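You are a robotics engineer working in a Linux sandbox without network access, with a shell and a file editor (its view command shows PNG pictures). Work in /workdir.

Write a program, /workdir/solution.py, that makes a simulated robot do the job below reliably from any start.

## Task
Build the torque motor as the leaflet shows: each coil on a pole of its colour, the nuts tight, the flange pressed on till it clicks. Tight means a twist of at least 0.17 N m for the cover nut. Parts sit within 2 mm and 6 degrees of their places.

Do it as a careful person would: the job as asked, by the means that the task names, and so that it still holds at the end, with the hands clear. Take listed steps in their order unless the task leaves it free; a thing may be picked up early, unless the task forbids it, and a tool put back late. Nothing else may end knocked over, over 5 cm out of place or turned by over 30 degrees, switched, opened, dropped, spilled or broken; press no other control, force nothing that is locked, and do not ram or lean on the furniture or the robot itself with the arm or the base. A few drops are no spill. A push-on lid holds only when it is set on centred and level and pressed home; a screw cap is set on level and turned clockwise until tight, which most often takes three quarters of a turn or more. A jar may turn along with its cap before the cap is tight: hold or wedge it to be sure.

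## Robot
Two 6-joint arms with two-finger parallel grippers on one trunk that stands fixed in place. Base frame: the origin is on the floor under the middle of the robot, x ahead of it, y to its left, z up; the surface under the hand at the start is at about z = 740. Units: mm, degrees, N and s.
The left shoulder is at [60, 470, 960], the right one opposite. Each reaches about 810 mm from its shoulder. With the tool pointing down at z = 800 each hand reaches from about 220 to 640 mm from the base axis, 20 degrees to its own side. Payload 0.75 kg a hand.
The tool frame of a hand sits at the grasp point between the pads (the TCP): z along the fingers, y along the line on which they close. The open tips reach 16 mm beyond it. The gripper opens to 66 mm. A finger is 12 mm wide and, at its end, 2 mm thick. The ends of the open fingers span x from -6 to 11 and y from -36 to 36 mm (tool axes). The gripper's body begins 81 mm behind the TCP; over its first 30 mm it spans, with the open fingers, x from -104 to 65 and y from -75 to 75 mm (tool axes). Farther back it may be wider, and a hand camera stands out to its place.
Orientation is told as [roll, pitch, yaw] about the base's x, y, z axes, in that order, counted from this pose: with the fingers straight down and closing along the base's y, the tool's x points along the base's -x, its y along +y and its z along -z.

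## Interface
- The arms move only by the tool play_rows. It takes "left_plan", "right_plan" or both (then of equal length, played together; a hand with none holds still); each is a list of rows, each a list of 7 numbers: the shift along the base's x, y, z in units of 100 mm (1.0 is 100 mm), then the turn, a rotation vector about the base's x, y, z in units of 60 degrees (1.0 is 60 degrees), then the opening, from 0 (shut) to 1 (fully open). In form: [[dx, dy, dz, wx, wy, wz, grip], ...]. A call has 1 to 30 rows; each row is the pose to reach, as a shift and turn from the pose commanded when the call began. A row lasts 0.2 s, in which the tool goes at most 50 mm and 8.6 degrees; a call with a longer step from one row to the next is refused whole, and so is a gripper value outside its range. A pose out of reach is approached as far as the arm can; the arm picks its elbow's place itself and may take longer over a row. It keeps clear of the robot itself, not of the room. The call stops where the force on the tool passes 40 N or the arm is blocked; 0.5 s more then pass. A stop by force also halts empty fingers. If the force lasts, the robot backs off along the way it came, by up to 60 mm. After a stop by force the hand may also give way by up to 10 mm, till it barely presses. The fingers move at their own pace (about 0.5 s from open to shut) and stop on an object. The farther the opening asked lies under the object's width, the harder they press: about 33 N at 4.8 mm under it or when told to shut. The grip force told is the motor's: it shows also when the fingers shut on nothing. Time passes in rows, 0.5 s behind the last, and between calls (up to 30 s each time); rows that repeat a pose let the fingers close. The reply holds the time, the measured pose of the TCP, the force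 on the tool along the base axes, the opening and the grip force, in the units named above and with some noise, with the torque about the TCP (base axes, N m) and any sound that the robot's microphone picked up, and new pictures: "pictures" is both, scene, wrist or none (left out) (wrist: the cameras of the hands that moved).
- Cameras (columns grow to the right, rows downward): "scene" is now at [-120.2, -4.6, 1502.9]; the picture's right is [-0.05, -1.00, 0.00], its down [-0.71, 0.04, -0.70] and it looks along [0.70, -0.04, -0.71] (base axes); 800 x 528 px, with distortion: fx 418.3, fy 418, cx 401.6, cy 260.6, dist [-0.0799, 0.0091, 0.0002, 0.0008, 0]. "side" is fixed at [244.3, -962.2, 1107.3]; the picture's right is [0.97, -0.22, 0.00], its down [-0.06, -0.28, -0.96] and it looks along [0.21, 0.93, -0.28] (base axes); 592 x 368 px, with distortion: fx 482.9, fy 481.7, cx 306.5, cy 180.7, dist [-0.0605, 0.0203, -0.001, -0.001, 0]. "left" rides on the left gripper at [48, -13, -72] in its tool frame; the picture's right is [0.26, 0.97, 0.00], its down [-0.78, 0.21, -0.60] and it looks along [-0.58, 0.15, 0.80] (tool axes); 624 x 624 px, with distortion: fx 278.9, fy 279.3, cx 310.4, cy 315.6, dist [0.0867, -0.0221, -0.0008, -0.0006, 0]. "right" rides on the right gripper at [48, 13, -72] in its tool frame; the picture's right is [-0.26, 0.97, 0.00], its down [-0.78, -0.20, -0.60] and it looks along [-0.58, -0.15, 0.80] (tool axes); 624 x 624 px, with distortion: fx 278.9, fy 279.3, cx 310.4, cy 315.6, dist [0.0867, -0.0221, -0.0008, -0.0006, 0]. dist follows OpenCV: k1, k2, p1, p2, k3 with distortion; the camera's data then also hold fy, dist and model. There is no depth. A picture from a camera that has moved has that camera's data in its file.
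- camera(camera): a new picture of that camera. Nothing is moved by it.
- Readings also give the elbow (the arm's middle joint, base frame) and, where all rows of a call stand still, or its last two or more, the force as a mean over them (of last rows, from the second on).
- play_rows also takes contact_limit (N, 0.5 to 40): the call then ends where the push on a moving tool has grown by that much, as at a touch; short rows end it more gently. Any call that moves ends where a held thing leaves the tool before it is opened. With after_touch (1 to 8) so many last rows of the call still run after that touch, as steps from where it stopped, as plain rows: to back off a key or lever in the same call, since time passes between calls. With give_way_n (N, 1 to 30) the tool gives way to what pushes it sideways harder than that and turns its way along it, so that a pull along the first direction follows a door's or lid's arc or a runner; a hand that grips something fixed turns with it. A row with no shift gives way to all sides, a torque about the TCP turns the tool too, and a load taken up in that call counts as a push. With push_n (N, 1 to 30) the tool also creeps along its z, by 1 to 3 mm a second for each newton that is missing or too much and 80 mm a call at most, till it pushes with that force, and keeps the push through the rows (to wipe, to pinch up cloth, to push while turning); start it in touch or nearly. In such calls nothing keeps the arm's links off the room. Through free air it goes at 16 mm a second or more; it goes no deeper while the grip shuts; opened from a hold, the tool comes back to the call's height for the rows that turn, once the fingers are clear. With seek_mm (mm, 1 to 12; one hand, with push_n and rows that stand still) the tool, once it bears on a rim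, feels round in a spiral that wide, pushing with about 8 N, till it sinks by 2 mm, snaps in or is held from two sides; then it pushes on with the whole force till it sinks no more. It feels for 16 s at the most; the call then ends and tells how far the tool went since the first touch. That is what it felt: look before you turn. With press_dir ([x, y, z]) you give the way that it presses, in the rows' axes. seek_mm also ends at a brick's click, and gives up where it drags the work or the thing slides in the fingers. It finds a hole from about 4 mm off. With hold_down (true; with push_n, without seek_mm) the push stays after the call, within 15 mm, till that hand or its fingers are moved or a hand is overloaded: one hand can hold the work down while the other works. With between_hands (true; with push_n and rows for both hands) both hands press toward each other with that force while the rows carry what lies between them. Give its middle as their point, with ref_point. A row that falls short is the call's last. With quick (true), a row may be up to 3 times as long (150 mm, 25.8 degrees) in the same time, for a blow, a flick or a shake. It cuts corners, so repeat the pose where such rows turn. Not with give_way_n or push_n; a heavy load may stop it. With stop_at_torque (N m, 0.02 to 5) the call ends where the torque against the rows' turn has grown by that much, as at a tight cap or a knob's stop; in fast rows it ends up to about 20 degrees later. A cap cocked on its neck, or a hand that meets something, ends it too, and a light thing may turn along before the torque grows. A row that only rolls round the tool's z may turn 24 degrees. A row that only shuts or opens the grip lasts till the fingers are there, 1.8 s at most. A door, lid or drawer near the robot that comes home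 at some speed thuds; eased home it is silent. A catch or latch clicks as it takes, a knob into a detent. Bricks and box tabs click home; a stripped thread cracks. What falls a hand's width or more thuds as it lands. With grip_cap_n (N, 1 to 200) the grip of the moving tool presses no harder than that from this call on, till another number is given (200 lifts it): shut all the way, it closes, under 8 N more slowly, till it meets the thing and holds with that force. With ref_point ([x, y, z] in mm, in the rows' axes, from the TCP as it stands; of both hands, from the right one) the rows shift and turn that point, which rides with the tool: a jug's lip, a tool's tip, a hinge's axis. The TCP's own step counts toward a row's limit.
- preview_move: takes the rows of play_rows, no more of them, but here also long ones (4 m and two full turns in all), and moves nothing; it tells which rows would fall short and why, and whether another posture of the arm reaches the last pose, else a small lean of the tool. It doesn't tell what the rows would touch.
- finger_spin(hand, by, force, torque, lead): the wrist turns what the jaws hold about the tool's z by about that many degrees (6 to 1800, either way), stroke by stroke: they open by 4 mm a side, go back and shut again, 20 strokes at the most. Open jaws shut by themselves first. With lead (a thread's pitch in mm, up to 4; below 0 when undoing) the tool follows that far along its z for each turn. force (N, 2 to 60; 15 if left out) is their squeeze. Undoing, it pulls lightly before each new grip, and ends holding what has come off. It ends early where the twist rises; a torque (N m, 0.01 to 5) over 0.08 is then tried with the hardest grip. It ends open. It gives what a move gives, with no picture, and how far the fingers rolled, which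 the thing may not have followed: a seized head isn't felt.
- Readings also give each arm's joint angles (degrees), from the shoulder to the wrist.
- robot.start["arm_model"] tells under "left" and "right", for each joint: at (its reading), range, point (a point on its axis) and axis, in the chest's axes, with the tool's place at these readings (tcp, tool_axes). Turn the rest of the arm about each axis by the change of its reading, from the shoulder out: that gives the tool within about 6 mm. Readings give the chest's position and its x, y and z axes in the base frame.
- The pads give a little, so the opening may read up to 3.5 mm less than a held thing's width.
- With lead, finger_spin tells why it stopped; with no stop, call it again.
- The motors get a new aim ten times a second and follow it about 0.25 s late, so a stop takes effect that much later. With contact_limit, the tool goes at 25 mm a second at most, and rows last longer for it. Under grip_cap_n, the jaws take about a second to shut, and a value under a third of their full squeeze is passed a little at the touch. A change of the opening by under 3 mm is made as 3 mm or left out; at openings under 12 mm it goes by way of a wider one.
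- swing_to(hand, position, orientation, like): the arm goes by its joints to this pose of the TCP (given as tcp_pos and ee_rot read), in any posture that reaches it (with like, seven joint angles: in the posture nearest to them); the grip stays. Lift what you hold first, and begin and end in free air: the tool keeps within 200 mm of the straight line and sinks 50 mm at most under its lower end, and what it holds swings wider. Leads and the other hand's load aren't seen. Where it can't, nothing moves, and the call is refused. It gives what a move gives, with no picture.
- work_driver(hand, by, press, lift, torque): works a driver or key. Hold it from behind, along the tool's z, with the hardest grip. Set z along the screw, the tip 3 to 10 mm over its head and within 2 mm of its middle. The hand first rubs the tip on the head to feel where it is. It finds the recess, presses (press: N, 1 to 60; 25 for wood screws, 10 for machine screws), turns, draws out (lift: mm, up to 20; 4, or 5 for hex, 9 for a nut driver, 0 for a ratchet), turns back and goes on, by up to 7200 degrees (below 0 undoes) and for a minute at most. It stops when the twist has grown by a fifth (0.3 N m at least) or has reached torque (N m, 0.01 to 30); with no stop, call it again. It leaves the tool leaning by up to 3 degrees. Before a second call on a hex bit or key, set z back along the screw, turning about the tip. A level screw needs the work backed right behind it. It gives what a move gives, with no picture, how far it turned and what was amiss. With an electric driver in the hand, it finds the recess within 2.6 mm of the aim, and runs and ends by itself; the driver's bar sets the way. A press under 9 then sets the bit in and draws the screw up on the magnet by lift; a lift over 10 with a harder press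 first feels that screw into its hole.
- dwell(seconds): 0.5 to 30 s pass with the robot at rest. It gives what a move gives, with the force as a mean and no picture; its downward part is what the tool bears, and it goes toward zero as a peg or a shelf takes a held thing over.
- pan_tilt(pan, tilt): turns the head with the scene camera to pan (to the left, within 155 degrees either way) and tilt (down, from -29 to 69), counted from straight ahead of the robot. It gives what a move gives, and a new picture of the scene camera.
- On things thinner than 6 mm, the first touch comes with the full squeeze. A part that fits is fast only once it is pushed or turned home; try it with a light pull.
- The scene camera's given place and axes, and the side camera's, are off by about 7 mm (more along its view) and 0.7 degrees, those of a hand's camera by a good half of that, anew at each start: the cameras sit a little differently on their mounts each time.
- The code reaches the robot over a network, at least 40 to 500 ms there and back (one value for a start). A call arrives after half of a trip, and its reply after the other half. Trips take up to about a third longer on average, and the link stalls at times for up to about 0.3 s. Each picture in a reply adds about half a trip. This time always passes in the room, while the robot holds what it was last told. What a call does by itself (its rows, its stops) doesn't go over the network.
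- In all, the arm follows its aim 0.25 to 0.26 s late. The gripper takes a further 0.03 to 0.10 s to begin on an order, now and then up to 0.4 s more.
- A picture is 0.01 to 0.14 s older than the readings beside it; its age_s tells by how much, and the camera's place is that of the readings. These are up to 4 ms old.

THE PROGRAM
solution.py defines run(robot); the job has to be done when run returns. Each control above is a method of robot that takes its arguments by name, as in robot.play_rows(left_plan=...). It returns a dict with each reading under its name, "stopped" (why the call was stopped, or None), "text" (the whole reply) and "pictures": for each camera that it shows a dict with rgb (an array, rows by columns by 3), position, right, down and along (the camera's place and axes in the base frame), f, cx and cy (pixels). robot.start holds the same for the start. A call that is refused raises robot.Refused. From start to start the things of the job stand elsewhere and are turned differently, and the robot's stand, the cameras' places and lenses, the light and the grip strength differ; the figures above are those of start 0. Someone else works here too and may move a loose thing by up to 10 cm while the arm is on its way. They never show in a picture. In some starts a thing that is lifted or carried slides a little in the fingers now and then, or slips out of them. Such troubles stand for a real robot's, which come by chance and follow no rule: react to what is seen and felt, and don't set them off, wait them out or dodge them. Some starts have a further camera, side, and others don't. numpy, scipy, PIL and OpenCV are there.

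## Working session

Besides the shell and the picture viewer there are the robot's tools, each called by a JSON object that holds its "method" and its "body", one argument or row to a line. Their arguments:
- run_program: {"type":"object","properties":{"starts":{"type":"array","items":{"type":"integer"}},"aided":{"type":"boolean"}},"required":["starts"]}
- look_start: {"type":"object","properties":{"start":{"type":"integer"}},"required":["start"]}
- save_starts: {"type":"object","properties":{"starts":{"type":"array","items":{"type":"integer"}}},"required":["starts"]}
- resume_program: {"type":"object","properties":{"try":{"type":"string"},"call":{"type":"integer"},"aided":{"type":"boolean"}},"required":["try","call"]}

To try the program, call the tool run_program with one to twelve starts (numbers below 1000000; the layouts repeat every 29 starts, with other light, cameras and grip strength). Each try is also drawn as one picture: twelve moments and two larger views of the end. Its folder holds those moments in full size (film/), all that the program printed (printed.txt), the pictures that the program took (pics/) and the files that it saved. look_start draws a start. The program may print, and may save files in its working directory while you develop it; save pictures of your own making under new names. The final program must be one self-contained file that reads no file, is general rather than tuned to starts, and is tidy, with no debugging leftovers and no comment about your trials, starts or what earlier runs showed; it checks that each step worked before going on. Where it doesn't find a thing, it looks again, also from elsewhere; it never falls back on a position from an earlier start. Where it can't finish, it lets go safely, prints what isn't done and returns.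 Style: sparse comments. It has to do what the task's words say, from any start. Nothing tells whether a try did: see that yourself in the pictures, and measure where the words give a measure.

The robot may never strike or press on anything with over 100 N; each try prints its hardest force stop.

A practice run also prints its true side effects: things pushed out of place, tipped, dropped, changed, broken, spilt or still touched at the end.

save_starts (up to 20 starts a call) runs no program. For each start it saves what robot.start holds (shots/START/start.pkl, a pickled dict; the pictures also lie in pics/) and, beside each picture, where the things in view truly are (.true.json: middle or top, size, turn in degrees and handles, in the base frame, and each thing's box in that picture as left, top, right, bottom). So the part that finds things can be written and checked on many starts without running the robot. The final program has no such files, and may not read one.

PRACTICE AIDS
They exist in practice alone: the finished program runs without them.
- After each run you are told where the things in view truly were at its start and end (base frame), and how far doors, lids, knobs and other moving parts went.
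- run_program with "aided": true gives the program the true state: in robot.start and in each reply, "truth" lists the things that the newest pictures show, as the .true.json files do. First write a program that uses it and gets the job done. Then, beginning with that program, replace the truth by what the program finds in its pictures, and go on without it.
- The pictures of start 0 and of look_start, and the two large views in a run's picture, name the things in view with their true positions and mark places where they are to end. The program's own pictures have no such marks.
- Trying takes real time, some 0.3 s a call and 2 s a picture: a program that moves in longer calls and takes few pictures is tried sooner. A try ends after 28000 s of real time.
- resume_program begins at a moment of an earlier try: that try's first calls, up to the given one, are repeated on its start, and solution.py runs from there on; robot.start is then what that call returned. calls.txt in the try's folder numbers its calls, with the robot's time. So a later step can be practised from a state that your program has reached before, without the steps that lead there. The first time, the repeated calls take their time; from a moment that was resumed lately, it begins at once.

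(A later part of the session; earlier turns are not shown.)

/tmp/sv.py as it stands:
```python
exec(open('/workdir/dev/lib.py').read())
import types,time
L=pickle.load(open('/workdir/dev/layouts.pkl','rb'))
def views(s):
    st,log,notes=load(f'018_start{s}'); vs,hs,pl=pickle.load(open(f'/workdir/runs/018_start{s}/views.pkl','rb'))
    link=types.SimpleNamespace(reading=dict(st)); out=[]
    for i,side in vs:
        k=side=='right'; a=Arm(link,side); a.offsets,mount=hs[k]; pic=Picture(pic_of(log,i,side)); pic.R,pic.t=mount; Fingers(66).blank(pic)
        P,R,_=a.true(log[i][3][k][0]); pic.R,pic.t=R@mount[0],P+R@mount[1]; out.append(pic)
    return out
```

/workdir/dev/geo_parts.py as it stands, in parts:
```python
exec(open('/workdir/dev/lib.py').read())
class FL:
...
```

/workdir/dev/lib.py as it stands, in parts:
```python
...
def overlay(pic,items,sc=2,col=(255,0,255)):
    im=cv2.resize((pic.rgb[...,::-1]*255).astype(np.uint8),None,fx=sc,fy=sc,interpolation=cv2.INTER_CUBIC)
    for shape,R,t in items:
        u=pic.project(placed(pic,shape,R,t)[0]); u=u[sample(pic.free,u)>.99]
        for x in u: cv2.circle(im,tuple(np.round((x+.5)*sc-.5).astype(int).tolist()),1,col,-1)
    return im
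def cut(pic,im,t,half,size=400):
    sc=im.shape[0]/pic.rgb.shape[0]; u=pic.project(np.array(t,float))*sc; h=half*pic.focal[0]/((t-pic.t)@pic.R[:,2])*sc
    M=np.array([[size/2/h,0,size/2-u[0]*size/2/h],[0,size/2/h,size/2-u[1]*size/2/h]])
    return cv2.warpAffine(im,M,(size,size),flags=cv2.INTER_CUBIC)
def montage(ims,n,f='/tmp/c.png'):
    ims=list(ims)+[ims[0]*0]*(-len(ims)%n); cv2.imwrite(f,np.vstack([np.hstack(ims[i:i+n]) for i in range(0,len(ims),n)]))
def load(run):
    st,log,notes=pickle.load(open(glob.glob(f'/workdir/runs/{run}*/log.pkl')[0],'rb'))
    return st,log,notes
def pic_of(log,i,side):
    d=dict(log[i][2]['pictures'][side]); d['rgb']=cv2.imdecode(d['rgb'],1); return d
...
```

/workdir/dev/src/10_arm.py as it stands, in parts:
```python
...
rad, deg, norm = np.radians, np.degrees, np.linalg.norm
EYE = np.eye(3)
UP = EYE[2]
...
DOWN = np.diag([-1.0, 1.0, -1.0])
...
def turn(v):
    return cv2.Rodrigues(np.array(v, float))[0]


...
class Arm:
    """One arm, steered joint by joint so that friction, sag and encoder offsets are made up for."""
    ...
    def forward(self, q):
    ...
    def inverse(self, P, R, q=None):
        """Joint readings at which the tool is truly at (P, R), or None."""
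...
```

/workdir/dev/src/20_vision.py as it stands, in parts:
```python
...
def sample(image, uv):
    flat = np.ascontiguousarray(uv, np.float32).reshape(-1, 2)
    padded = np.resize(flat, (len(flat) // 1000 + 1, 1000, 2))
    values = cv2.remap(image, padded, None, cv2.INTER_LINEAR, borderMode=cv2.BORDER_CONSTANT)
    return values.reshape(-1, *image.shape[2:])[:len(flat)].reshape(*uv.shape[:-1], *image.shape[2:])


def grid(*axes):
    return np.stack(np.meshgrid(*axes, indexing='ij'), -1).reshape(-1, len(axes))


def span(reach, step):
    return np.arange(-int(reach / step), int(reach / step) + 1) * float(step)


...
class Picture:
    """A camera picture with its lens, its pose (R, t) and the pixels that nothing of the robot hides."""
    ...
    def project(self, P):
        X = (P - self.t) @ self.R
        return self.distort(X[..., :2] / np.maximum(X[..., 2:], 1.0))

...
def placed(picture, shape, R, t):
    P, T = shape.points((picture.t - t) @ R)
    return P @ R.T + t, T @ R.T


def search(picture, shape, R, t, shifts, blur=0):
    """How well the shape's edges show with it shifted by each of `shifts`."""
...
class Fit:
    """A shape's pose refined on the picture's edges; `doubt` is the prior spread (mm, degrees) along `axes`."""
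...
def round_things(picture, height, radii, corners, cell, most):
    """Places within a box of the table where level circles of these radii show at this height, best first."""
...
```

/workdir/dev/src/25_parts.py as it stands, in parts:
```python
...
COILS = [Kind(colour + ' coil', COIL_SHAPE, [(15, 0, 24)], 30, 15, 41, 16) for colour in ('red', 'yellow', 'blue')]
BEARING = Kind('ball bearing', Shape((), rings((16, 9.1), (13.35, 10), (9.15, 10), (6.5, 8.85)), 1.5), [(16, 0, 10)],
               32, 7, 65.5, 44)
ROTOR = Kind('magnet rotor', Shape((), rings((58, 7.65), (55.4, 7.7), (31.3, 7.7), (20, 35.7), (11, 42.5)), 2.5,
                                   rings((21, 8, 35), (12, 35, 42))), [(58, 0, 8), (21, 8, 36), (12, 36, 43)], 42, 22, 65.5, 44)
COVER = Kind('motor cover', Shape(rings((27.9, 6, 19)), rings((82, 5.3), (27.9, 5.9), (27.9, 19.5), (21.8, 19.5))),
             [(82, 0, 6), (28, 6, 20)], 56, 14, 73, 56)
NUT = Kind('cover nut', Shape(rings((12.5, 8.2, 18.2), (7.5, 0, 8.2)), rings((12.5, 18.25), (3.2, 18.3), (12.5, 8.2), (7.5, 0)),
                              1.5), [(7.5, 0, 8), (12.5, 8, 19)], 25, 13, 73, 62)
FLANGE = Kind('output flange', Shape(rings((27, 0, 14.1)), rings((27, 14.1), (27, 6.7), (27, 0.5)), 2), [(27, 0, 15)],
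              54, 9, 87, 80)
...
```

View /tmp/c.png

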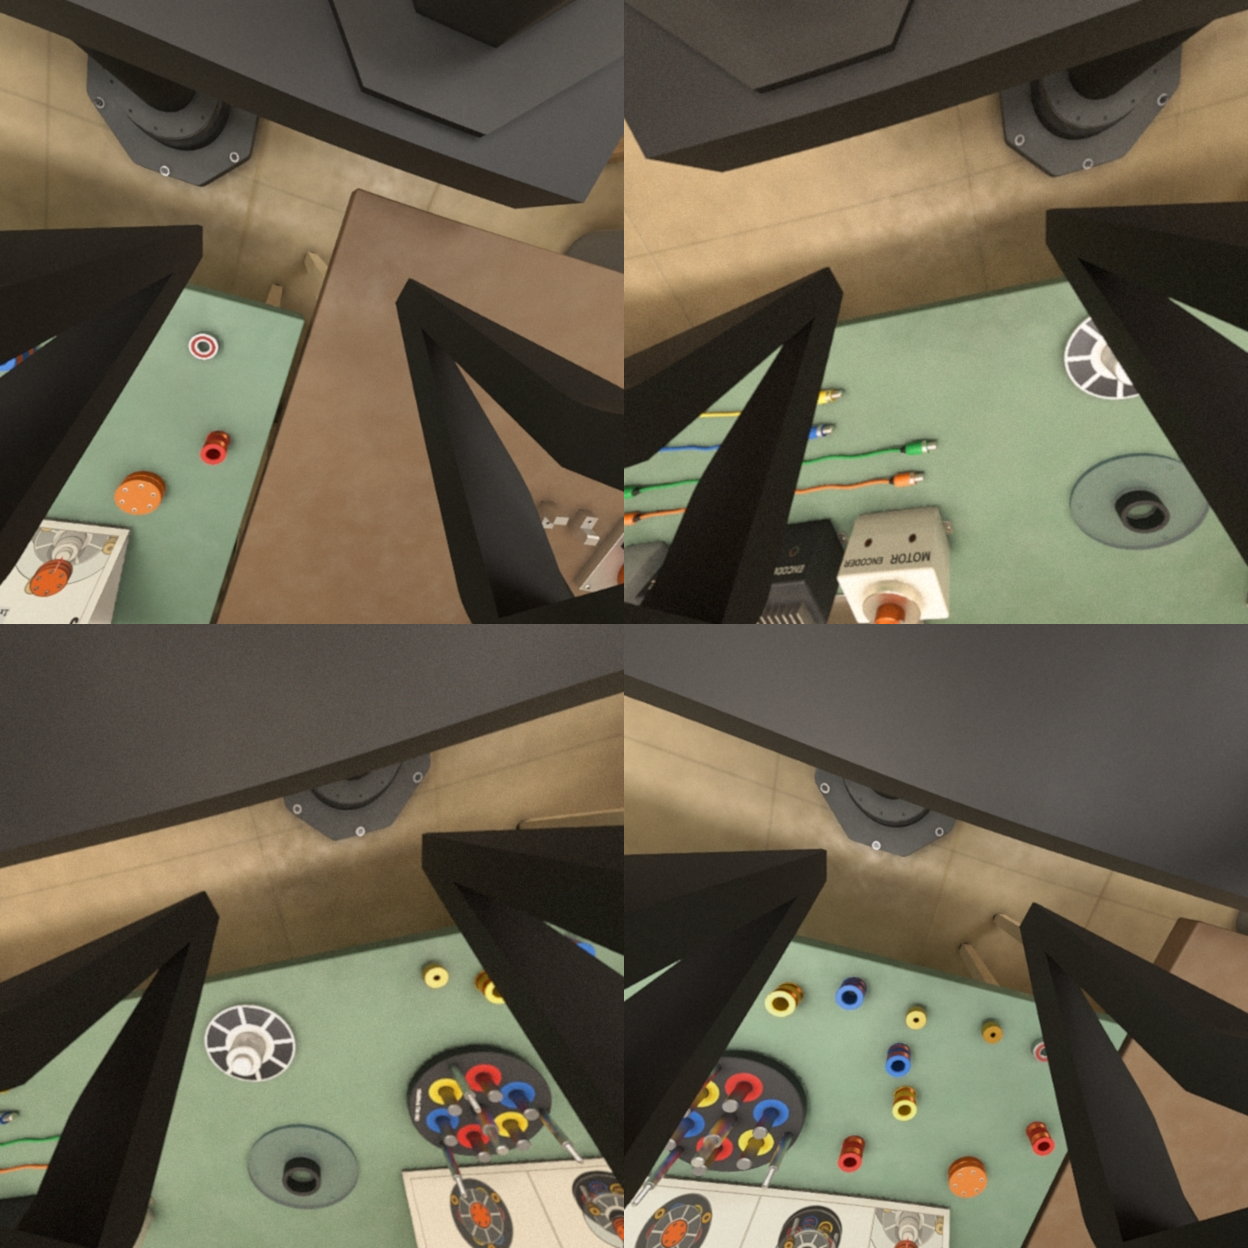

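```bash
cd /workdir; cat > /tmp/t.py <<'E'
exec(open('/tmp/sv.py').read())
FACE={'coil':(COILS[0],23.5,[15,8.15],[(11.5,23.5),(4.5,23.5)]),'nut':(NUT,18.25,[12.5,3.2],[(9.5,18.3),(5.5,18.3)]),'bearing':(BEARING,9.5,[16,13.35,9.15,6.5],[(11.3,10),(14.7,9.5)]),'flange':(FLANGE,14.1,[27],[(24,14.1),(8,14.1)]),'rotor':(ROTOR,7.7,[58,55.4,31.3],[(45,7.7),(26,7.7)]),'cover':(COVER,19.5,[27.9,21.8],[(25,19.5),(55,6)])}
def col(pic,t,r,z):
    a=np.arange(24)*np.pi/12; u=pic.project(t+np.c_[r*np.cos(a),r*np.sin(a),z+0*a]); l,A,B=np.median(sample(pic.lab,u),0); return f'L{l:.0f} C{np.hypot(A,B):.0f} h{deg(np.arctan2(B,A)):.0f}'
rows=[]
for s in (0,6,15,22,25,13):
    for pic in views(s):
        for name,(kind,h,radii,marks) in FACE.items():
            t0=time.time()
            for rank,(sc,t) in enumerate(round_things(pic,h,radii,[(200,-650),(780,680)],1.5,12 if name in('coil','nut') else 3)):
                shifts=grid(span(3,1),span(3,1),[0]); t=t+shifts[search(pic,kind.shape,EYE,t,shifts).argmax()]
                f=Fit(pic,kind.shape,EYE,t,[2,2,3,.6,.6,.01])
                tr=min(L[s],key=lambda x:norm(x['centre'][:2]-t[:2])); d=norm(tr['centre'][:2]-f.t[:2]); ok=name in tr['name'] and d<25 and not(name=='cover' and 'nut' in tr['name'])
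                n=len(placed(pic,kind.shape,f.R,f.t)[0])
                rows.append((name,ok,f.support,f"{name} {'OK ' if ok else 'no '} s{s} {tr['name']} d{d:.0f} rank{rank} ring{sc:.2f} sup{f.support:.2f} vis{f.count/n:.2f} z{f.t[2]-740:.1f} | "+' | '.join(col(pic,f.t,*m) for m in marks)))
for name in FACE:
    good=sorted([r for r in rows if r[0]==name and r[1]],key=lambda r:r[2]); bad=sorted([r for r in rows if r[0]==name and not r[1]],key=lambda r:-r[2])
    print(name,len(good),len(bad))
    for r in good[:4]+good[4::max(len(good)//4,1)]+bad[:4]: print('  ',r[3])
E
time python /tmp/t.py
```

```text
coil 45 240
   coil OK  s25 red coil d22 rank2 ring0.38 sup0.26 vis1.00 z-0.3 | L41 C43 h45 | L33 C48 h44
   coil OK  s15 blue coil d23 rank9 ring0.37 sup0.31 vis1.00 z0.6 | L39 C10 h7 | L30 C18 h-70
   coil OK  s22 blue coil d19 rank11 ring0.29 sup0.32 vis0.99 z-0.8 | L40 C9 h-29 | L43 C8 h-28
   coil OK  s6 blue coil d20 rank8 ring0.39 sup0.32 vis1.00 z-0.6 | L47 C14 h5 | L33 C21 h-63
   coil OK  s6 blue coil d14 rank11 ring0.33 sup0.32 vis1.00 z0.7 | L42 C15 h-57 | L59 C14 h-10
   coil OK  s0 blue coil d4 rank1 ring0.90 sup0.95 vis1.00 z0.1 | L64 C46 h-85 | L19 C31 h-75
   coil OK  s13 blue coil d7 rank0 ring0.92 sup0.97 vis1.00 z3.7 | L84 C25 h-98 | L30 C4 h-173
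   coil OK  s6 blue coil d5 rank1 ring0.89 sup0.99 vis1.00 z-0.5 | L74 C38 h-92 | L16 C31 h-72
   coil no  s25 ball bearing d9 rank0 ring0.92 sup0.64 vis1.00 z0.7 | L59 C30 h32 | L40 C8 h120
   coil no  s13 blue coil d134 rank11 ring0.30 sup0.58 vis0.77 z-0.7 | L76 C14 h90 | L64 C12 h88
   coil no  s15 ball bearing d7 rank0 ring0.91 sup0.56 vis1.00 z-0.3 | L62 C35 h36 | L46 C10 h125
   coil no  s13 ball bearing d14 rank5 ring0.43 sup0.55 vis0.48 z-0.2 | L64 C42 h41 | L66 C12 h96
nut 20 268
   nut OK  s15 cover nut d12 rank3 ring0.37 sup0.30 vis0.72 z-0.7 | L35 C17 h112 | L52 C45 h96
   nut OK  s15 cover nut d14 rank11 ring0.37 sup0.31 vis1.00 z0.6 | L47 C36 h102 | L47 C43 h100
   nut OK  s13 cover nut d7 rank3 ring0.78 sup0.68 vis1.00 z-4.4 | L98 C8 h97 | L97 C8 h92
   nut OK  s25 cover nut d6 rank2 ring0.83 sup0.68 vis1.00 z-2.6 | L61 C50 h81 | L60 C51 h80
   nut OK  s6 cover nut d6 rank0 ring0.66 sup0.82 vis0.79 z-5.2 | L94 C58 h100 | L93 C58 h99
   nut OK  s25 cover nut d7 rank0 ring0.85 sup0.84 vis1.00 z-5.6 | L84 C47 h97 | L83 C47 h96
   nut OK  s15 cover nut d4 rank1 ring0.80 sup0.90 vis1.00 z-6.5 | L99 C11 h109 | L98 C11 h107
   nut OK  s15 cover nut d7 rank4 ring0.78 sup1.00 vis1.00 z-2.0 | L64 C49 h86 | L64 C52 h83
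   nut no  s6 blue coil d8 rank11 ring0.17 sup0.79 vis0.20 z0.3 | L27 C4 h-55 | L23 C3 h-30
   nut no  s6 ball bearing d3 rank0 ring0.89 sup0.76 vis1.00 z-1.4 | L70 C31 h28 | L60 C4 h104
   nut no  s25 ball bearing d5 rank0 ring0.89 sup0.73 vis1.00 z-2.5 | L63 C29 h31 | L49 C6 h106
   nut no  s15 ball bearing d4 rank0 ring0.89 sup0.69 vis1.00 z-0.3 | L66 C33 h36 | L53 C9 h110
bearing 6 66
   bearing OK  s13 ball bearing d10 rank1 ring0.89 sup0.65 vis1.00 z-1.1 | L61 C46 h39 | L69 C20 h68
   bearing OK  s0 ball bearing d3 rank0 ring0.90 sup0.75 vis1.00 z-2.7 | L62 C42 h35 | L78 C16 h61
   bearing OK  s15 ball bearing d7 rank0 ring0.92 sup0.87 vis1.00 z-4.2 | L59 C38 h35 | L85 C11 h72
   bearing OK  s22 ball bearing d8 rank0 ring0.92 sup0.87 vis1.00 z-5.4 | L60 C41 h36 | L87 C11 h67
   bearing OK  s6 ball bearing d9 rank0 ring0.91 sup0.88 vis1.00 z-5.5 | L62 C36 h29 | L87 C8 h41
   bearing OK  s25 ball bearing d1 rank0 ring0.92 sup1.00 vis1.00 z-3.5 | L53 C35 h32 | L82 C7 h57
   bearing no  s15 blue coil d27 rank2 ring0.89 sup0.66 vis1.00 z-0.3 | L58 C42 h-87 | L63 C27 h-101
   bearing no  s6 blue coil d25 rank2 ring0.88 sup0.59 vis1.00 z-0.8 | L68 C41 h-89 | L73 C27 h-103
   bearing no  s13 red coil d23 rank2 ring0.83 sup0.55 vis1.00 z-0.2 | L65 C57 h34 | L70 C40 h45
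   bearing no  s0 blue coil d8 rank2 ring0.88 sup0.55 vis1.00 z-3.3 | L74 C38 h-89 | L72 C28 h-95
flange 11 61
   flange OK  s25 output flange d16 rank1 ring0.58 sup0.23 vis1.00 z-1.8 | L44 C48 h55 | L67 C60 h60
   flange OK  s25 output flange d9 rank1 ring0.54 sup0.24 vis1.00 z-0.5 | L57 C50 h57 | L66 C59 h61
   flange OK  s13 output flange d13 rank1 ring0.59 sup0.33 vis1.00 z-2.1 | L73 C47 h68 | L86 C43 h79
   flange OK  s6 output flange d7 rank1 ring0.57 sup0.46 vis1.00 z1.7 | L81 C38 h71 | L86 C35 h74
   flange OK  s13 output flange d10 rank0 ring0.86 sup0.81 vis1.00 z2.0 | L85 C42 h78 | L85 C43 h78
   flange OK  s0 output flange d5 rank1 ring0.77 sup0.84 vis1.00 z-1.2 | L74 C56 h63 | L74 C60 h62
   flange OK  s6 output flange d5 rank0 ring0.84 sup0.85 vis1.00 z-0.4 | L85 C34 h75 | L86 C36 h74
   flange OK  s25 output flange d8 rank0 ring0.89 sup0.85 vis1.00 z-1.2 | L65 C53 h62 | L66 C60 h60
   flange no  s25 motor cover d8 rank0 ring0.74 sup0.79 vis1.00 z5.4 | L31 C6 h91 | L11 C4 h118
   flange no  s6 motor cover d4 rank0 ring0.80 sup0.79 vis1.00 z5.8 | L40 C5 h107 | L16 C6 h132
   flange no  s0 motor cover d6 rank0 ring0.80 sup0.79 vis1.00 z8.2 | L38 C4 h98 | L33 C6 h131
   flange no  s22 motor cover d8 rank0 ring0.81 sup0.79 vis1.00 z6.8 | L42 C7 h85 | L30 C7 h117
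rotor 8 64
   rotor OK  s25 magnet rotor d7 rank0 ring0.67 sup0.66 vis1.00 z-0.6 | L41 C4 h68 | L92 C7 h85
   rotor OK  s25 magnet rotor d5 rank1 ring0.31 sup0.72 vis0.36 z0.9 | L15 C4 h72 | L16 C5 h85
   rotor OK  s6 magnet rotor d4 rank0 ring0.55 sup0.74 vis0.87 z-0.2 | L65 C2 h83 | L99 C4 h113
   rotor OK  s13 magnet rotor d9 rank0 ring0.47 sup0.74 vis0.71 z-1.2 | L54 C1 h74 | L100 C0 h-175
   rotor OK  s22 magnet rotor d8 rank0 ring0.70 sup0.76 vis1.00 z-0.8 | L70 C5 h54 | L98 C2 h58
   rotor OK  s15 magnet rotor d2 rank0 ring0.71 sup0.84 vis1.00 z-0.2 | L66 C2 h46 | L100 C0 h94
   rotor no  s0 blue coil d139 rank0 ring0.26 sup0.42 vis0.99 z0.0 | L89 C12 h96 | L81 C12 h92
   rotor no  s13 red coil d132 rank0 ring0.23 sup0.39 vis1.00 z-0.0 | L97 C10 h90 | L90 C17 h86
   rotor no  s25 output flange d124 rank1 ring0.26 sup0.37 vis0.61 z0.4 | L67 C10 h90 | L65 C11 h88
   rotor no  s15 motor stator d27 rank0 ring0.24 sup0.34 vis0.54 z-0.3 | L31 C5 h103 | L39 C7 h104
cover 19 53
   cover OK  s25 motor cover d20 rank1 ring0.51 sup0.16 vis1.00 z1.0 | L16 C5 h121 | L57 C13 h128
   cover OK  s6 motor cover d15 rank1 ring0.60 sup0.18 vis1.00 z-0.3 | L25 C6 h134 | L75 C15 h142
   cover OK  s6 motor cover d23 rank1 ring0.54 sup0.20 vis1.00 z0.5 | L25 C6 h135 | L74 C14 h141
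   cover OK  s15 motor cover d16 rank1 ring0.57 sup0.20 vis1.00 z0.1 | L23 C6 h130 | L74 C13 h140
   cover OK  s22 motor cover d17 rank1 ring0.56 sup0.20 vis1.00 z-0.1 | L24 C6 h115 | L74 C15 h127
   cover OK  s25 motor cover d20 rank1 ring0.54 sup0.25 vis0.91 z-0.8 | L34 C7 h124 | L58 C13 h128
   cover OK  s25 motor cover d8 rank0 ring0.74 sup0.94 vis0.91 z-0.8 | L32 C6 h87 | L58 C13 h128
   cover OK  s15 motor cover d4 rank0 ring0.78 sup0.95 vis1.00 z-0.1 | L40 C5 h96 | L73 C13 h139
   cover no  s15 output flange d9 rank0 ring0.63 sup0.49 vis1.00 z-11.2 | L78 C44 h72 | L79 C23 h138
   cover no  s13 output flange d11 rank0 ring0.59 sup0.44 vis1.00 z-5.4 | L84 C42 h78 | L88 C26 h126
   cover no  s0 output flange d83 rank1 ring0.40 sup0.41 vis0.78 z1.1 | L38 C8 h88 | L62 C8 h99
   cover no  s15 motor stator d160 rank1 ring0.45 sup0.39 vis0.86 z1.1 | L34 C8 h101 | L69 C11 h110
real	0m19.054s
user	0m32.896s
sys	0m0.311s
```

```bash
cd /workdir; cat > /tmp/t.py <<'E'
exec(open('/workdir/dev/lib.py').read())
st,log,notes=load('013'); ims=[]
for i,tag,idx,u,R,t,pR,pt,sup in notes:
    if 'nut' in tag:
        print(i,tag,t,sup)
        d=pic_of(log,*idx); pic=Picture(d); pic.R,pic.t=pR,pt
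        ims.append(cut(pic,overlay(pic,[],4),t+UP*9,22,400)); ims.append(cut(pic,overlay(pic,[(NUT.shape,R,t)],4),t+UP*9,22,400))
st,log,notes=load('017')
for i in (7,14,20,37): ims.append(cv2.resize(pic_of(log,i,'right')['rgb'][200:440,200:440,::-1],(400,400),interpolation=cv2.INTER_CUBIC))
montage(ims,4)
E
python /tmp/t.py
```

```text
221 locate cover nut [345.46  13.05 733.01] 0.7070707070707071
228 held cover nut [ 396.92 -163.26  824.71] 0.8070175438596491
```

View /tmp/c.png

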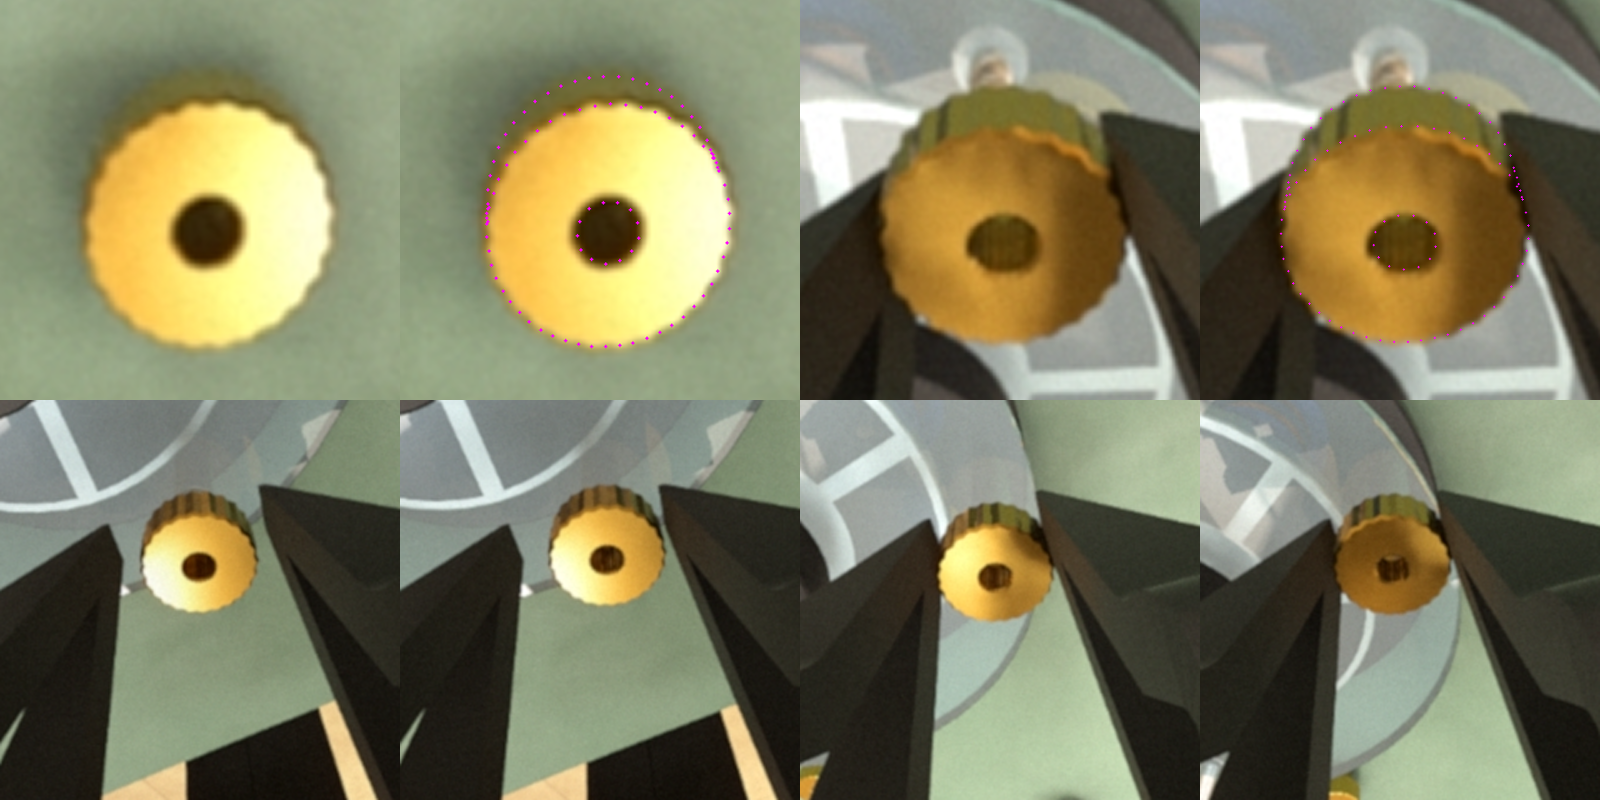

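```bash
cd /workdir; cat > /tmp/t.py <<'E'
exec(open('/workdir/dev/lib.py').read())
import types
st,log,notes=load('013')
link=types.SimpleNamespace(reading=dict(st)); arms={s:Arm(link,s) for s in('left','right')}
aim={}; D=[]
for i,(name,kw,r,qs) in enumerate(log):
    if name=='swing_to': aim[kw['hand']]=(np.array(kw['position']),Rotation.from_euler('xyz',kw['orientation'],degrees=True).as_matrix()@DOWN)
    if name!='play_rows': continue
    side='left' if 'left_plan' in kw else 'right'; row=np.array(kw[side+'_plan'][-1]); P,R=aim[side]; aim[side]=(P+row[:3]*100,turn(rad(row[3:6]*60))@R)
    a=arms[side]; q=qs[side=='right'][0]; qa=a.inverse(*aim[side],q)
    if qa is None: continue
    J=a.forward(q)[2]; W=np.r_[r[side+'_force'],np.array(r[side+'_ft_torque'])*1000]
    D.append((i,side=='right',*deg(qa-q),*(J.T@W/1000),*(-J[2]),r[side+'_grip_force']))
D=np.array(D)
for j in range(6):
    X=np.c_[D[:,2+j],D[:,14+j]/1000,np.ones(len(D))]; y=D[:,8+j]; c=np.linalg.lstsq(X,y,rcond=None)[0]
    print(j,'k Nm/deg, lever, const',c,'res',np.std(y-X@c).round(3),'std',y.std().round(3),'dq std',D[:,2+j].std().round(3))
# load
for k in range(0,len(D)):
    if D[k,0]>165 and D[k,0]<222: print(int(D[k,0]),D[k,3:5],D[k,9:11],D[k,15:17],D[k,-1],end=' || ' if k%2 else '\n')
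E
python /tmp/t.py; grep -E "=====|over|in2?|home|RESULT" runs/013_start19/out.txt | grep -v -E "find|settle" | cut -c1-110 | head -60
```

```text
0 k Nm/deg, lever, const [-1.31  0.   -0.1 ] res 0.498 std 0.528 dq std 0.134
1 k Nm/deg, lever, const [-2.   -2.84 -0.84] res 1.672 std 2.707 dq std 1.045
2 k Nm/deg, lever, const [-4.13 -5.06  0.3 ] res 1.957 std 2.607 dq std 0.419
3 k Nm/deg, lever, const [-0.03 -1.21 -0.01] res 0.18 std 0.183 dq std 0.399
4 k Nm/deg, lever, const [-0.76  0.84 -0.07] res 1.566 std 1.584 dq std 0.295
5 k Nm/deg, lever, const [  -0.   -584.22    0.  ] res 0.05 std 0.05 dq std 0.426
166 [ 0.24 -0.21] [-1.92 -1.4 ] [309.44 161.03] 0.0 || 167 [-0.71 -0.61] [0.83 1.86] [309.93 161.41] 0.0
168 [-0.67 -0.15] [0.57 1.  ] [310.43 161.98] 0.2 || 169 [-0.68 -0.14] [0.54 1.  ] [310.54 162.06] 33.0
170 [-2.2  -0.92] [4.63 3.18] [306.71 176.75] 32.9 || 171 [-0.8  -0.07] [0.68 1.21] [519.96 283.5 ] 33.1
172 [-0.82 -0.11] [0.94 1.65] [519.77 283.22] 32.7 || 173 [-0.82 -0.42] [3.31 5.48] [518.04 279.27] 33.5
174 [-2.99 -0.29] [ 3.73 -0.26] [519.54 280.45] 33.5 || 175 [-3.  -0.4] [ 1.69 -3.57] [519.5  280.54] 33.3
176 [-3.03 -0.41] [ 1.98 -3.2 ] [519.36 280.52] 32.8 || 177 [-3.02 -0.39] [ 2.97 -0.77] [519.41 280.63] 33.4
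178 [-3.   -0.39] [3.57 0.05] [519.32 280.74] 33.1 || 179 [-3.05 -0.36] [4.06 0.19] [519.44 280.89] 32.6
180 [-3.08 -0.46] [ 2.44 -2.94] [520.47 281.84] 33.2 || 181 [-3.23 -0.17] [ 1.39 -4.47] [518.98 280.45] 32.5
182 [-3.21 -0.85] [ 3.2  -1.45] [519.61 281.27] 33.5 || 183 [-3.27 -0.41] [ 1.98 -3.68] [520.21 281.98] 33.3
184 [-3.33 -0.43] [ 3.   -2.16] [520.14 282.01] 32.8 || 185 [-3.33 -0.42] [ 3.28 -1.87] [520.14 282.11] 33.4
186 [-3.33 -0.43] [ 3.51 -1.55] [519.93 282.01] 32.7 || 187 [-0.62 -0.35] [-0.26 -0.3 ] [520.09 282.16] 33.0
188 [-0.73 -0.44] [1.65 2.31] [520.33 280.63] 32.6 || 189 [-0.49 -0.6 ] [0.12 1.03] [520.13 276.67] 33.4
190 [-0.51 -0.58] [0.3  1.42] [520.15 276.61] 32.9 || 191 [-1.99 -0.44] [4.45 4.27] [520.13 276.63] 33.3
192 [-1.96 -0.41] [ 0.87 -0.91] [520.31 276.92] 0.2 || 193 [-2.79 -0.71] [4.02 2.31] [520.62 286.48] 0.0
194 [-2.78 -0.42] [3.88 2.28] [521.49 287.41] 0.2 || 195 [-0.11  0.09] [-2.75 -2.29] [498.87 269.08] 0.0
196 [-0.14  0.02] [-2.18 -1.45] [498.43 268.53] 0.0 || 197 [-0.18  0.03] [-2.02 -1.67] [493.99 258.06] 0.1
198 [-0.18 -0.4 ] [0.01 2.55] [492.09 255.69] 0.0 || 199 [-0.17 -0.34] [-1.39 -0.02] [493.21 256.69] 0.0
200 [-0.15 -0.36] [-0.77  1.43] [492.86 256.04] 0.1 || 201 [-0.21 -0.35] [-1.14  0.2 ] [492.61 255.39] 0.1
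202 [-0.44  0.04] [-1.44  0.92] [491.39 247.2 ] 0.0 || 203 [-0.4  -0.33] [-0.21  2.8 ] [491.31 246.71] 0.1
204 [-0.41 -0.33] [-0.67  1.9 ] [491.63 246.99] 33.1 || 205 [-2.87 -0.77] [3.99 1.3 ] [491.25 254.51] 32.9
206 [-0.43 -0.25] [-1.7  -1.68] [521.15 286.72] 32.8 || 207 [-0.42 -0.34] [-1.66 -1.41] [521.   286.59] 33.6
208 [-0.56 -0.39] [1.37 3.72] [519.88 283.4 ] 33.1 || 209 [-1.6  -0.33] [3.1  4.88] [520.38 283.83] 33.2
210 [-1.59 -0.32] [2.97 4.57] [520.66 284.08] 33.0 || 211 [-0.51 -0.36] [1.27 3.15] [520.8  284.13] 32.9
212 [-0.41  0.18] [-3.28 -1.66] [521.   282.87] 32.9 || 213 [-0.62  0.17] [-1.97 -1.85] [521.15 280.91] 33.1
214 [-0.31  0.25] [-4.52 -3.31] [521.3 278.9] 33.2 || 215 [-0.31  0.24] [-5.18 -3.37] [521.24 278.82] 32.8
216 [-1.56 -0.39] [1.1  1.03] [521.25 278.9 ] 33.0 || 217 [-1.55 -0.37] [0.93 0.77] [521.45 279.14] 0.0
218 [-2.74 -0.71] [3.74 2.24] [521.63 286.99] 0.0 || 219 [-2.76 -0.5 ] [3.2  1.27] [522.14 287.43] 0.0
220 [-0.05 -0.38] [-2.93 -2.46] [568.58 295.21] 0.1 || 221 [-0.06 -0.44] [-2.48 -1.98] [568.41 295.03] 0.1
[2 4s] REPLY {"left joints allow a turn about the tool's z of": [170.0, -170.0]}
[4 8s] REPLY {"right joints allow a turn about the tool's z of": [170.0, -170.0]}
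[6 11s] REPLY {"right joints allow a turn about the tool's z of": [170.0, -170.0]}
[7 12s] REPLY {"right joints allow a turn about the tool's z of": [170.0, -170.0]}
[8 15s] REPLY {"right joints allow a turn about the tool's z of": [220.0, -120.0]}
[9 16s] REPLY {"right joints allow a turn about the tool's z of": [220.0, -120.0]}
[10 21s] REPLY {"right joints allow a turn about the tool's z of": [120.0, -230.0]}
[11 21s] REPLY {"right joints allow a turn about the tool's z of": [120.0, -230.0]}
[12 24s] REPLY {"right joints allow a turn about the tool's z of": [170.0, -180.0]}
[13 25s] REPLY {"right joints allow a turn about the tool's z of": [170.0, -180.0]}
[14 28s] REPLY {"right joints allow a turn about the tool's z of": [200.0, -140.0]}
[15 29s] REPLY {"right joints allow a turn about the tool's z of": [200.0, -140.0]}
[16 34s] REPLY {"right joints allow a turn about the tool's z of": [160.0, -180.0]}
[17 38s] REPLY {"left joints allow a turn about the tool's z of": [170.0, -170.0]}
[18 39s] REPLY {"left joints allow a turn about the tool's z of": [170.0, -170.0]}
[19 41s] REPLY {"left joints allow a turn about the tool's z of": [170.0, -170.0]}
[20 42s] REPLY {"left joints allow a turn about the tool's z of": [170.0, -170.0]}
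[21 44s] REPLY {"left joints allow a turn about the tool's z of": [210.0, -140.0]}
[22 45s] REPLY {"left joints allow a turn about the tool's z of": [210.0, -140.0]}
[22 45s] ===== red coil right lean 34.0 [591. -27.]
[23 51s] REPLY {"left joints allow a turn about the tool's z of": [170.0, -170.0]}
[24 56s] REPLY {"right joints allow a turn about the tool's z of": [170.0, -180.0]}
[25 56s] REPLY {"right joints allow a turn about the tool's z of": [170.0, -180.0]}
[26 58s] REPLY {"right joints allow a turn about the tool's z of": [160.0, -180.0]}
[27 59s] REPLY {"right joints allow a turn about the tool's z of": [160.0, -180.0]}
[28 60s] REPLY {"right joints allow a turn about the tool's z of": [160.0, -180.0]}
[29 61s] REPLY {"right joints allow a turn about the tool's z of": [160.0, -180.0]}
[30 62s] REPLY {"right joints allow a turn about the tool's z of": [160.0, -180.0]}
[31 63s] REPLY {"right joints allow a turn about the tool's z of": [160.0, -180.0]}
[32 64s] REPLY {"right joints allow a turn about the tool's z of": [160.0, -180.0]}
[33 65s] REPLY {"right joints allow a turn about the tool's z of": [160.0, -180.0]}
[34 67s] REPLY {"right joints allow a turn about the tool's z of": [160.0, -180.0]}
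[35 71s] REPLY {"right joints allow a turn about the tool's z of": [80.0, -260.0]}
[36 72s] REPLY {"right joints allow a turn about the tool's z of": [80.0, -260.0]}
[37 73s] REPLY {"right joints allow a turn about the tool's z of": [80.0, -260.0]}
[38 74s] REPLY {"right joints allow a turn about the tool's z of": [80.0, -260.0]}
[38 74s] over [-0.14  0.19 43.22]
[39 75s] REPLY {"right joints allow a turn about the tool's z of": [80.0, -260.0]}
[39 75s] in [ 0.71 -0.79 40.9 ]
[40 77s] REPLY {"right joints allow a turn about the tool's z of": [80.0, -260.0]}
[40 77s] in2 [ 0.87 -1.28 40.01]
[41 78s] REPLY {"right joints allow a turn about the tool's z of": [80.0, -260.0]}
[42 80s] REPLY {"right joints allow a turn about the tool's z of": [80.0, -260.0]}
[43 81s] REPLY {"right joints allow a turn about the tool's z of": [80.0, -260.0]}
[44 82s] REPLY {"right joints allow a turn about the tool's z of": [80.0, -270.0]}
[45 83s] REPLY {"right joints allow a turn about the tool's z of": [70.0, -270.0]}
[46 84s] REPLY {"right joints allow a turn about the tool's z of": [70.0, -270.0]}
[46 84s] over [ 0.34  0.14 43.79]
[47 85s] REPLY {"right joints allow a turn about the tool's z of": [70.0, -270.0]}
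[47 85s] in [ 0.77 -0.24 40.82]
[48 87s] REPLY {"right joints allow a turn about the tool's z of": [70.0, -270.0]}
[48 87s] in2 [ 0.79 -1.32 38.81]
[49 88s] REPLY {"right joints allow a turn about the tool's z of": [70.0, -270.0]}
[50 90s] REPLY {"right joints allow a turn about the tool's z of": [70.0, -270.0]}
[51 91s] REPLY {"right joints allow a turn about the tool's z of": [70.0, -270.0]}
[52 92s] REPLY {"right joints allow a turn about the tool's z of": [70.0, -280.0]}
[53 93s] REPLY {"right joints allow a turn about the tool's z of": [60.0, -280.0]}
[54 94s] REPLY {"right joints allow a turn about the tool's z of": [60.0, -280.0]}
[54 94s] over [ 0.34  0.02 44.07]
[55 95s] REPLY {"right joints allow a turn about the tool's z of": [60.0, -290.0]}
```

```bash
cd /workdir; cat > /tmp/fr.py <<'E'
exec(open('/workdir/dev/lib.py').read())
import types
def moves(run):
    st,log,notes=load(run)
    link=types.SimpleNamespace(reading=dict(st)); arms={s:Arm(link,s) for s in('left','right')}
    aim={}; D=[]; prev={s:arms[s].q for s in arms}
    for i,(name,kw,r,qs) in enumerate(log):
        side=kw.get('hand') or ('left' if 'left_plan' in kw else 'right'); q=qs[side=='right'][0]; q0=prev[side]; prev[side]=q
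        if name=='swing_to': aim[side]=(np.array(kw['position']),Rotation.from_euler('xyz',kw['orientation'],degrees=True).as_matrix()@DOWN)
        if name!='play_rows': continue
        rows=np.array(kw[side+'_plan']); P,R=aim[side]; at=lambda row:(P+row[:3]*100,turn(rad(row[3:6]*60))@R); aim[side]=at(rows[-1])
        if r['stopped']: continue
        a=arms[side]; qa=a.inverse(*aim[side],q); qb=a.inverse(*(at(rows[-2]) if len(rows)>1 else (P,R)),q)
        if qa is None or qb is None: continue
        way=np.where((np.abs(q-q0)>rad(.15))&(np.sign(qa-qb)==np.sign(q-q0))&(np.abs(qa-qb)>rad(.05)),np.sign(q-q0),0)
        D.append((i,side=='right',r[side+'_grip_force']>5,len(rows),*way,*deg(qa-q),*(-a.forward(q)[2][2])))
    return np.array(D)
E
cat > /tmp/t.py <<'E'
exec(open('/tmp/fr.py').read())
runs=['013']+[f'018_start{s}' for s in (0,6,15,22,25,13)]
DD=[moves(r) for r in runs]
for j in range(6):
  for w in (1,-1):
    out=[]
    A=np.vstack(DD); m=(A[:,4+j]==w)&(A[:,2]==0); X=np.c_[A[m,16+j]/500,np.ones(m.sum())] if j in(1,2,4) else np.ones((m.sum(),1)); c=np.linalg.lstsq(X,A[m,10+j],rcond=None)[0]
    for D in DD:
      for side in (0,1):
        m2=(D[:,4+j]==w)&(D[:,2]==0)&(D[:,1]==side)
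        if m2.sum()>1: out.append(np.median(D[m2,10+j]-(np.c_[D[m2,16+j]/500,np.ones(m2.sum())] if j in(1,2,4) else np.ones((m2.sum(),1)))@c))
        else: out.append(np.nan)
    print(j,w,m.sum(),c,'res',np.std(A[m,10+j]-X@c).round(2),np.array(out))
E
python /tmp/t.py; grep -E "=====|\] over|\] in2? |home" runs/013_start19/out.txt | cut -d']' -f2- | paste -sd' ' | sed 's/=====/\n/g'
```

```text
0 1 36 [0.15] res 0.1 [ 0.03 -0.07  0.05  0.02 -0.02  0.04  0.1  -0.1  -0.02   nan -0.05   nan -0.03  0.02]
0 -1 57 [-0.19] res 0.21 [-0.16 -0.01 -0.01 -0.1  -0.19  0.04 -0.04  0.03 -0.05  0.08 -0.01  0.03 -0.    0.04]
1 1 73 [-0.84  0.65] res 0.29 [ 0.58  0.03  0.16  0.16  0.21  0.13  0.16  0.06 -0.31 -0.25 -0.11 -0.17 -0.19  0.26]
1 -1 49 [-1.83 -0.67] res 0.21 [ 0.06  0.04 -0.28 -0.01  0.22  0.1   0.12  0.07 -0.08  0.38  0.16 -0.06 -0.08 -0.11]
2 1 58 [0.08 0.13] res 0.32 [ 0.26 -0.04  0.23  0.   -0.49  0.21 -0.29  0.01 -0.02  0.14 -0.09  0.11  0.02  0.22]
2 -1 47 [ 0.57 -1.19] res 0.54 [-1.27  0.05 -0.25 -0.1  -0.16 -0.3  -0.1  -0.06  0.25 -0.14  0.12  0.69  0.16 -0.38]
3 1 57 [0.21] res 0.17 [-0.22 -0.22  0.03  0.08  0.03  0.04  0.03  0.11  0.03  0.02  0.02  0.15 -0.19  0.06]
3 -1 50 [-0.04] res 0.31 [  nan  0.21 -0.27 -0.11 -0.3  -0.01 -0.41 -0.09 -0.07  0.09 -0.21 -0.16 -0.13 -0.04]
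4 1 42 [-0.54  0.19] res 0.26 [  nan -0.06 -0.   -0.08  0.3   0.06  0.26 -0.03  0.31 -0.04 -0.02 -0.36  0.17 -0.22]
4 -1 68 [-0.8  -0.22] res 0.35 [ 0.25  0.06  0.26  0.01 -0.13  0.17  0.07 -0.37   nan -0.4  -0.   -0.    0.07 -0.18]
5 1 55 [0.11] res 0.31 [  nan -0.29  0.13  0.11  0.11  0.23 -0.03  0.18  0.1   0.24 -0.    0.23  0.29  0.3 ]
5 -1 62 [-0.26] res 0.27 [ 0.01  0.11  0.05 -0.02  0.03 -0.17  0.18 -0.14 -0.37 -0.09  0.07  0.01 -0.15 -0.1 ]
 
 red coil right lean 34.0 [591. -27.]  over [-0.14  0.19 43.22]  in [ 0.71 -0.79 40.9 ]  in2 [ 0.87 -1.28 40.01]  over [ 0.34  0.14 43.79]  in [ 0.77 -0.24 40.82]  in2 [ 0.79 -1.32 38.81]  over [ 0.34  0.02 44.07]  in [-0.26 -0.44 36.23]  home [-0.04 -0.44 16.8 ]  
 red coil right lean 46.0 [577.  33.]  over [-0.32  0.58 42.35]  in [-0.86  0.62 35.39]  home [-0.02 -0.32 16.29]  
 yellow coil right lean 16.0 [427.  30.]  over [-0.35  0.28 42.58]  in [-0.16  1.08 35.16]  home [-0.    0.37 15.97]  
 yellow coil right lean 16.0 [ 605. -171.]  over [ 0.05  0.08 43.38]  in [-0.14 -0.59 39.44]  in2 [-0.46 -0.3  31.31]  home [-0.39  0.02 16.19]  
 blue coil right lean 40.0 [416. 147.]  over [-0.41  0.05 43.32]  in [ 1.75 -2.91 40.79]  in2 [ 3.75 -3.09 35.65]  home [ 3.78 -3.16 18.43]  
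 magnet rotor right lean 0.0 [ 362. -406.]  over [-0.22  0.54 64.73]  in [ 0.21  0.42 62.79]  in2 [ 0.57  0.43 57.89]  home [ 0.29  0.35 42.36]  
 motor cover right lean 0.0 [ 537. -362.]  over [ 0.15 -0.38 76.26]  in [ 0.67 -0.31 70.86]  in2 [ 0.48 -0.55 63.88]  home [ 0.39 -0.79 56.03]  
 cover nut right lean 0.0 [353.   7.]  over [ 0.34 -0.35 75.59]  in [ 0.09 -0.34 69.28]  home [ 0.42 -1.18 64.74]
```

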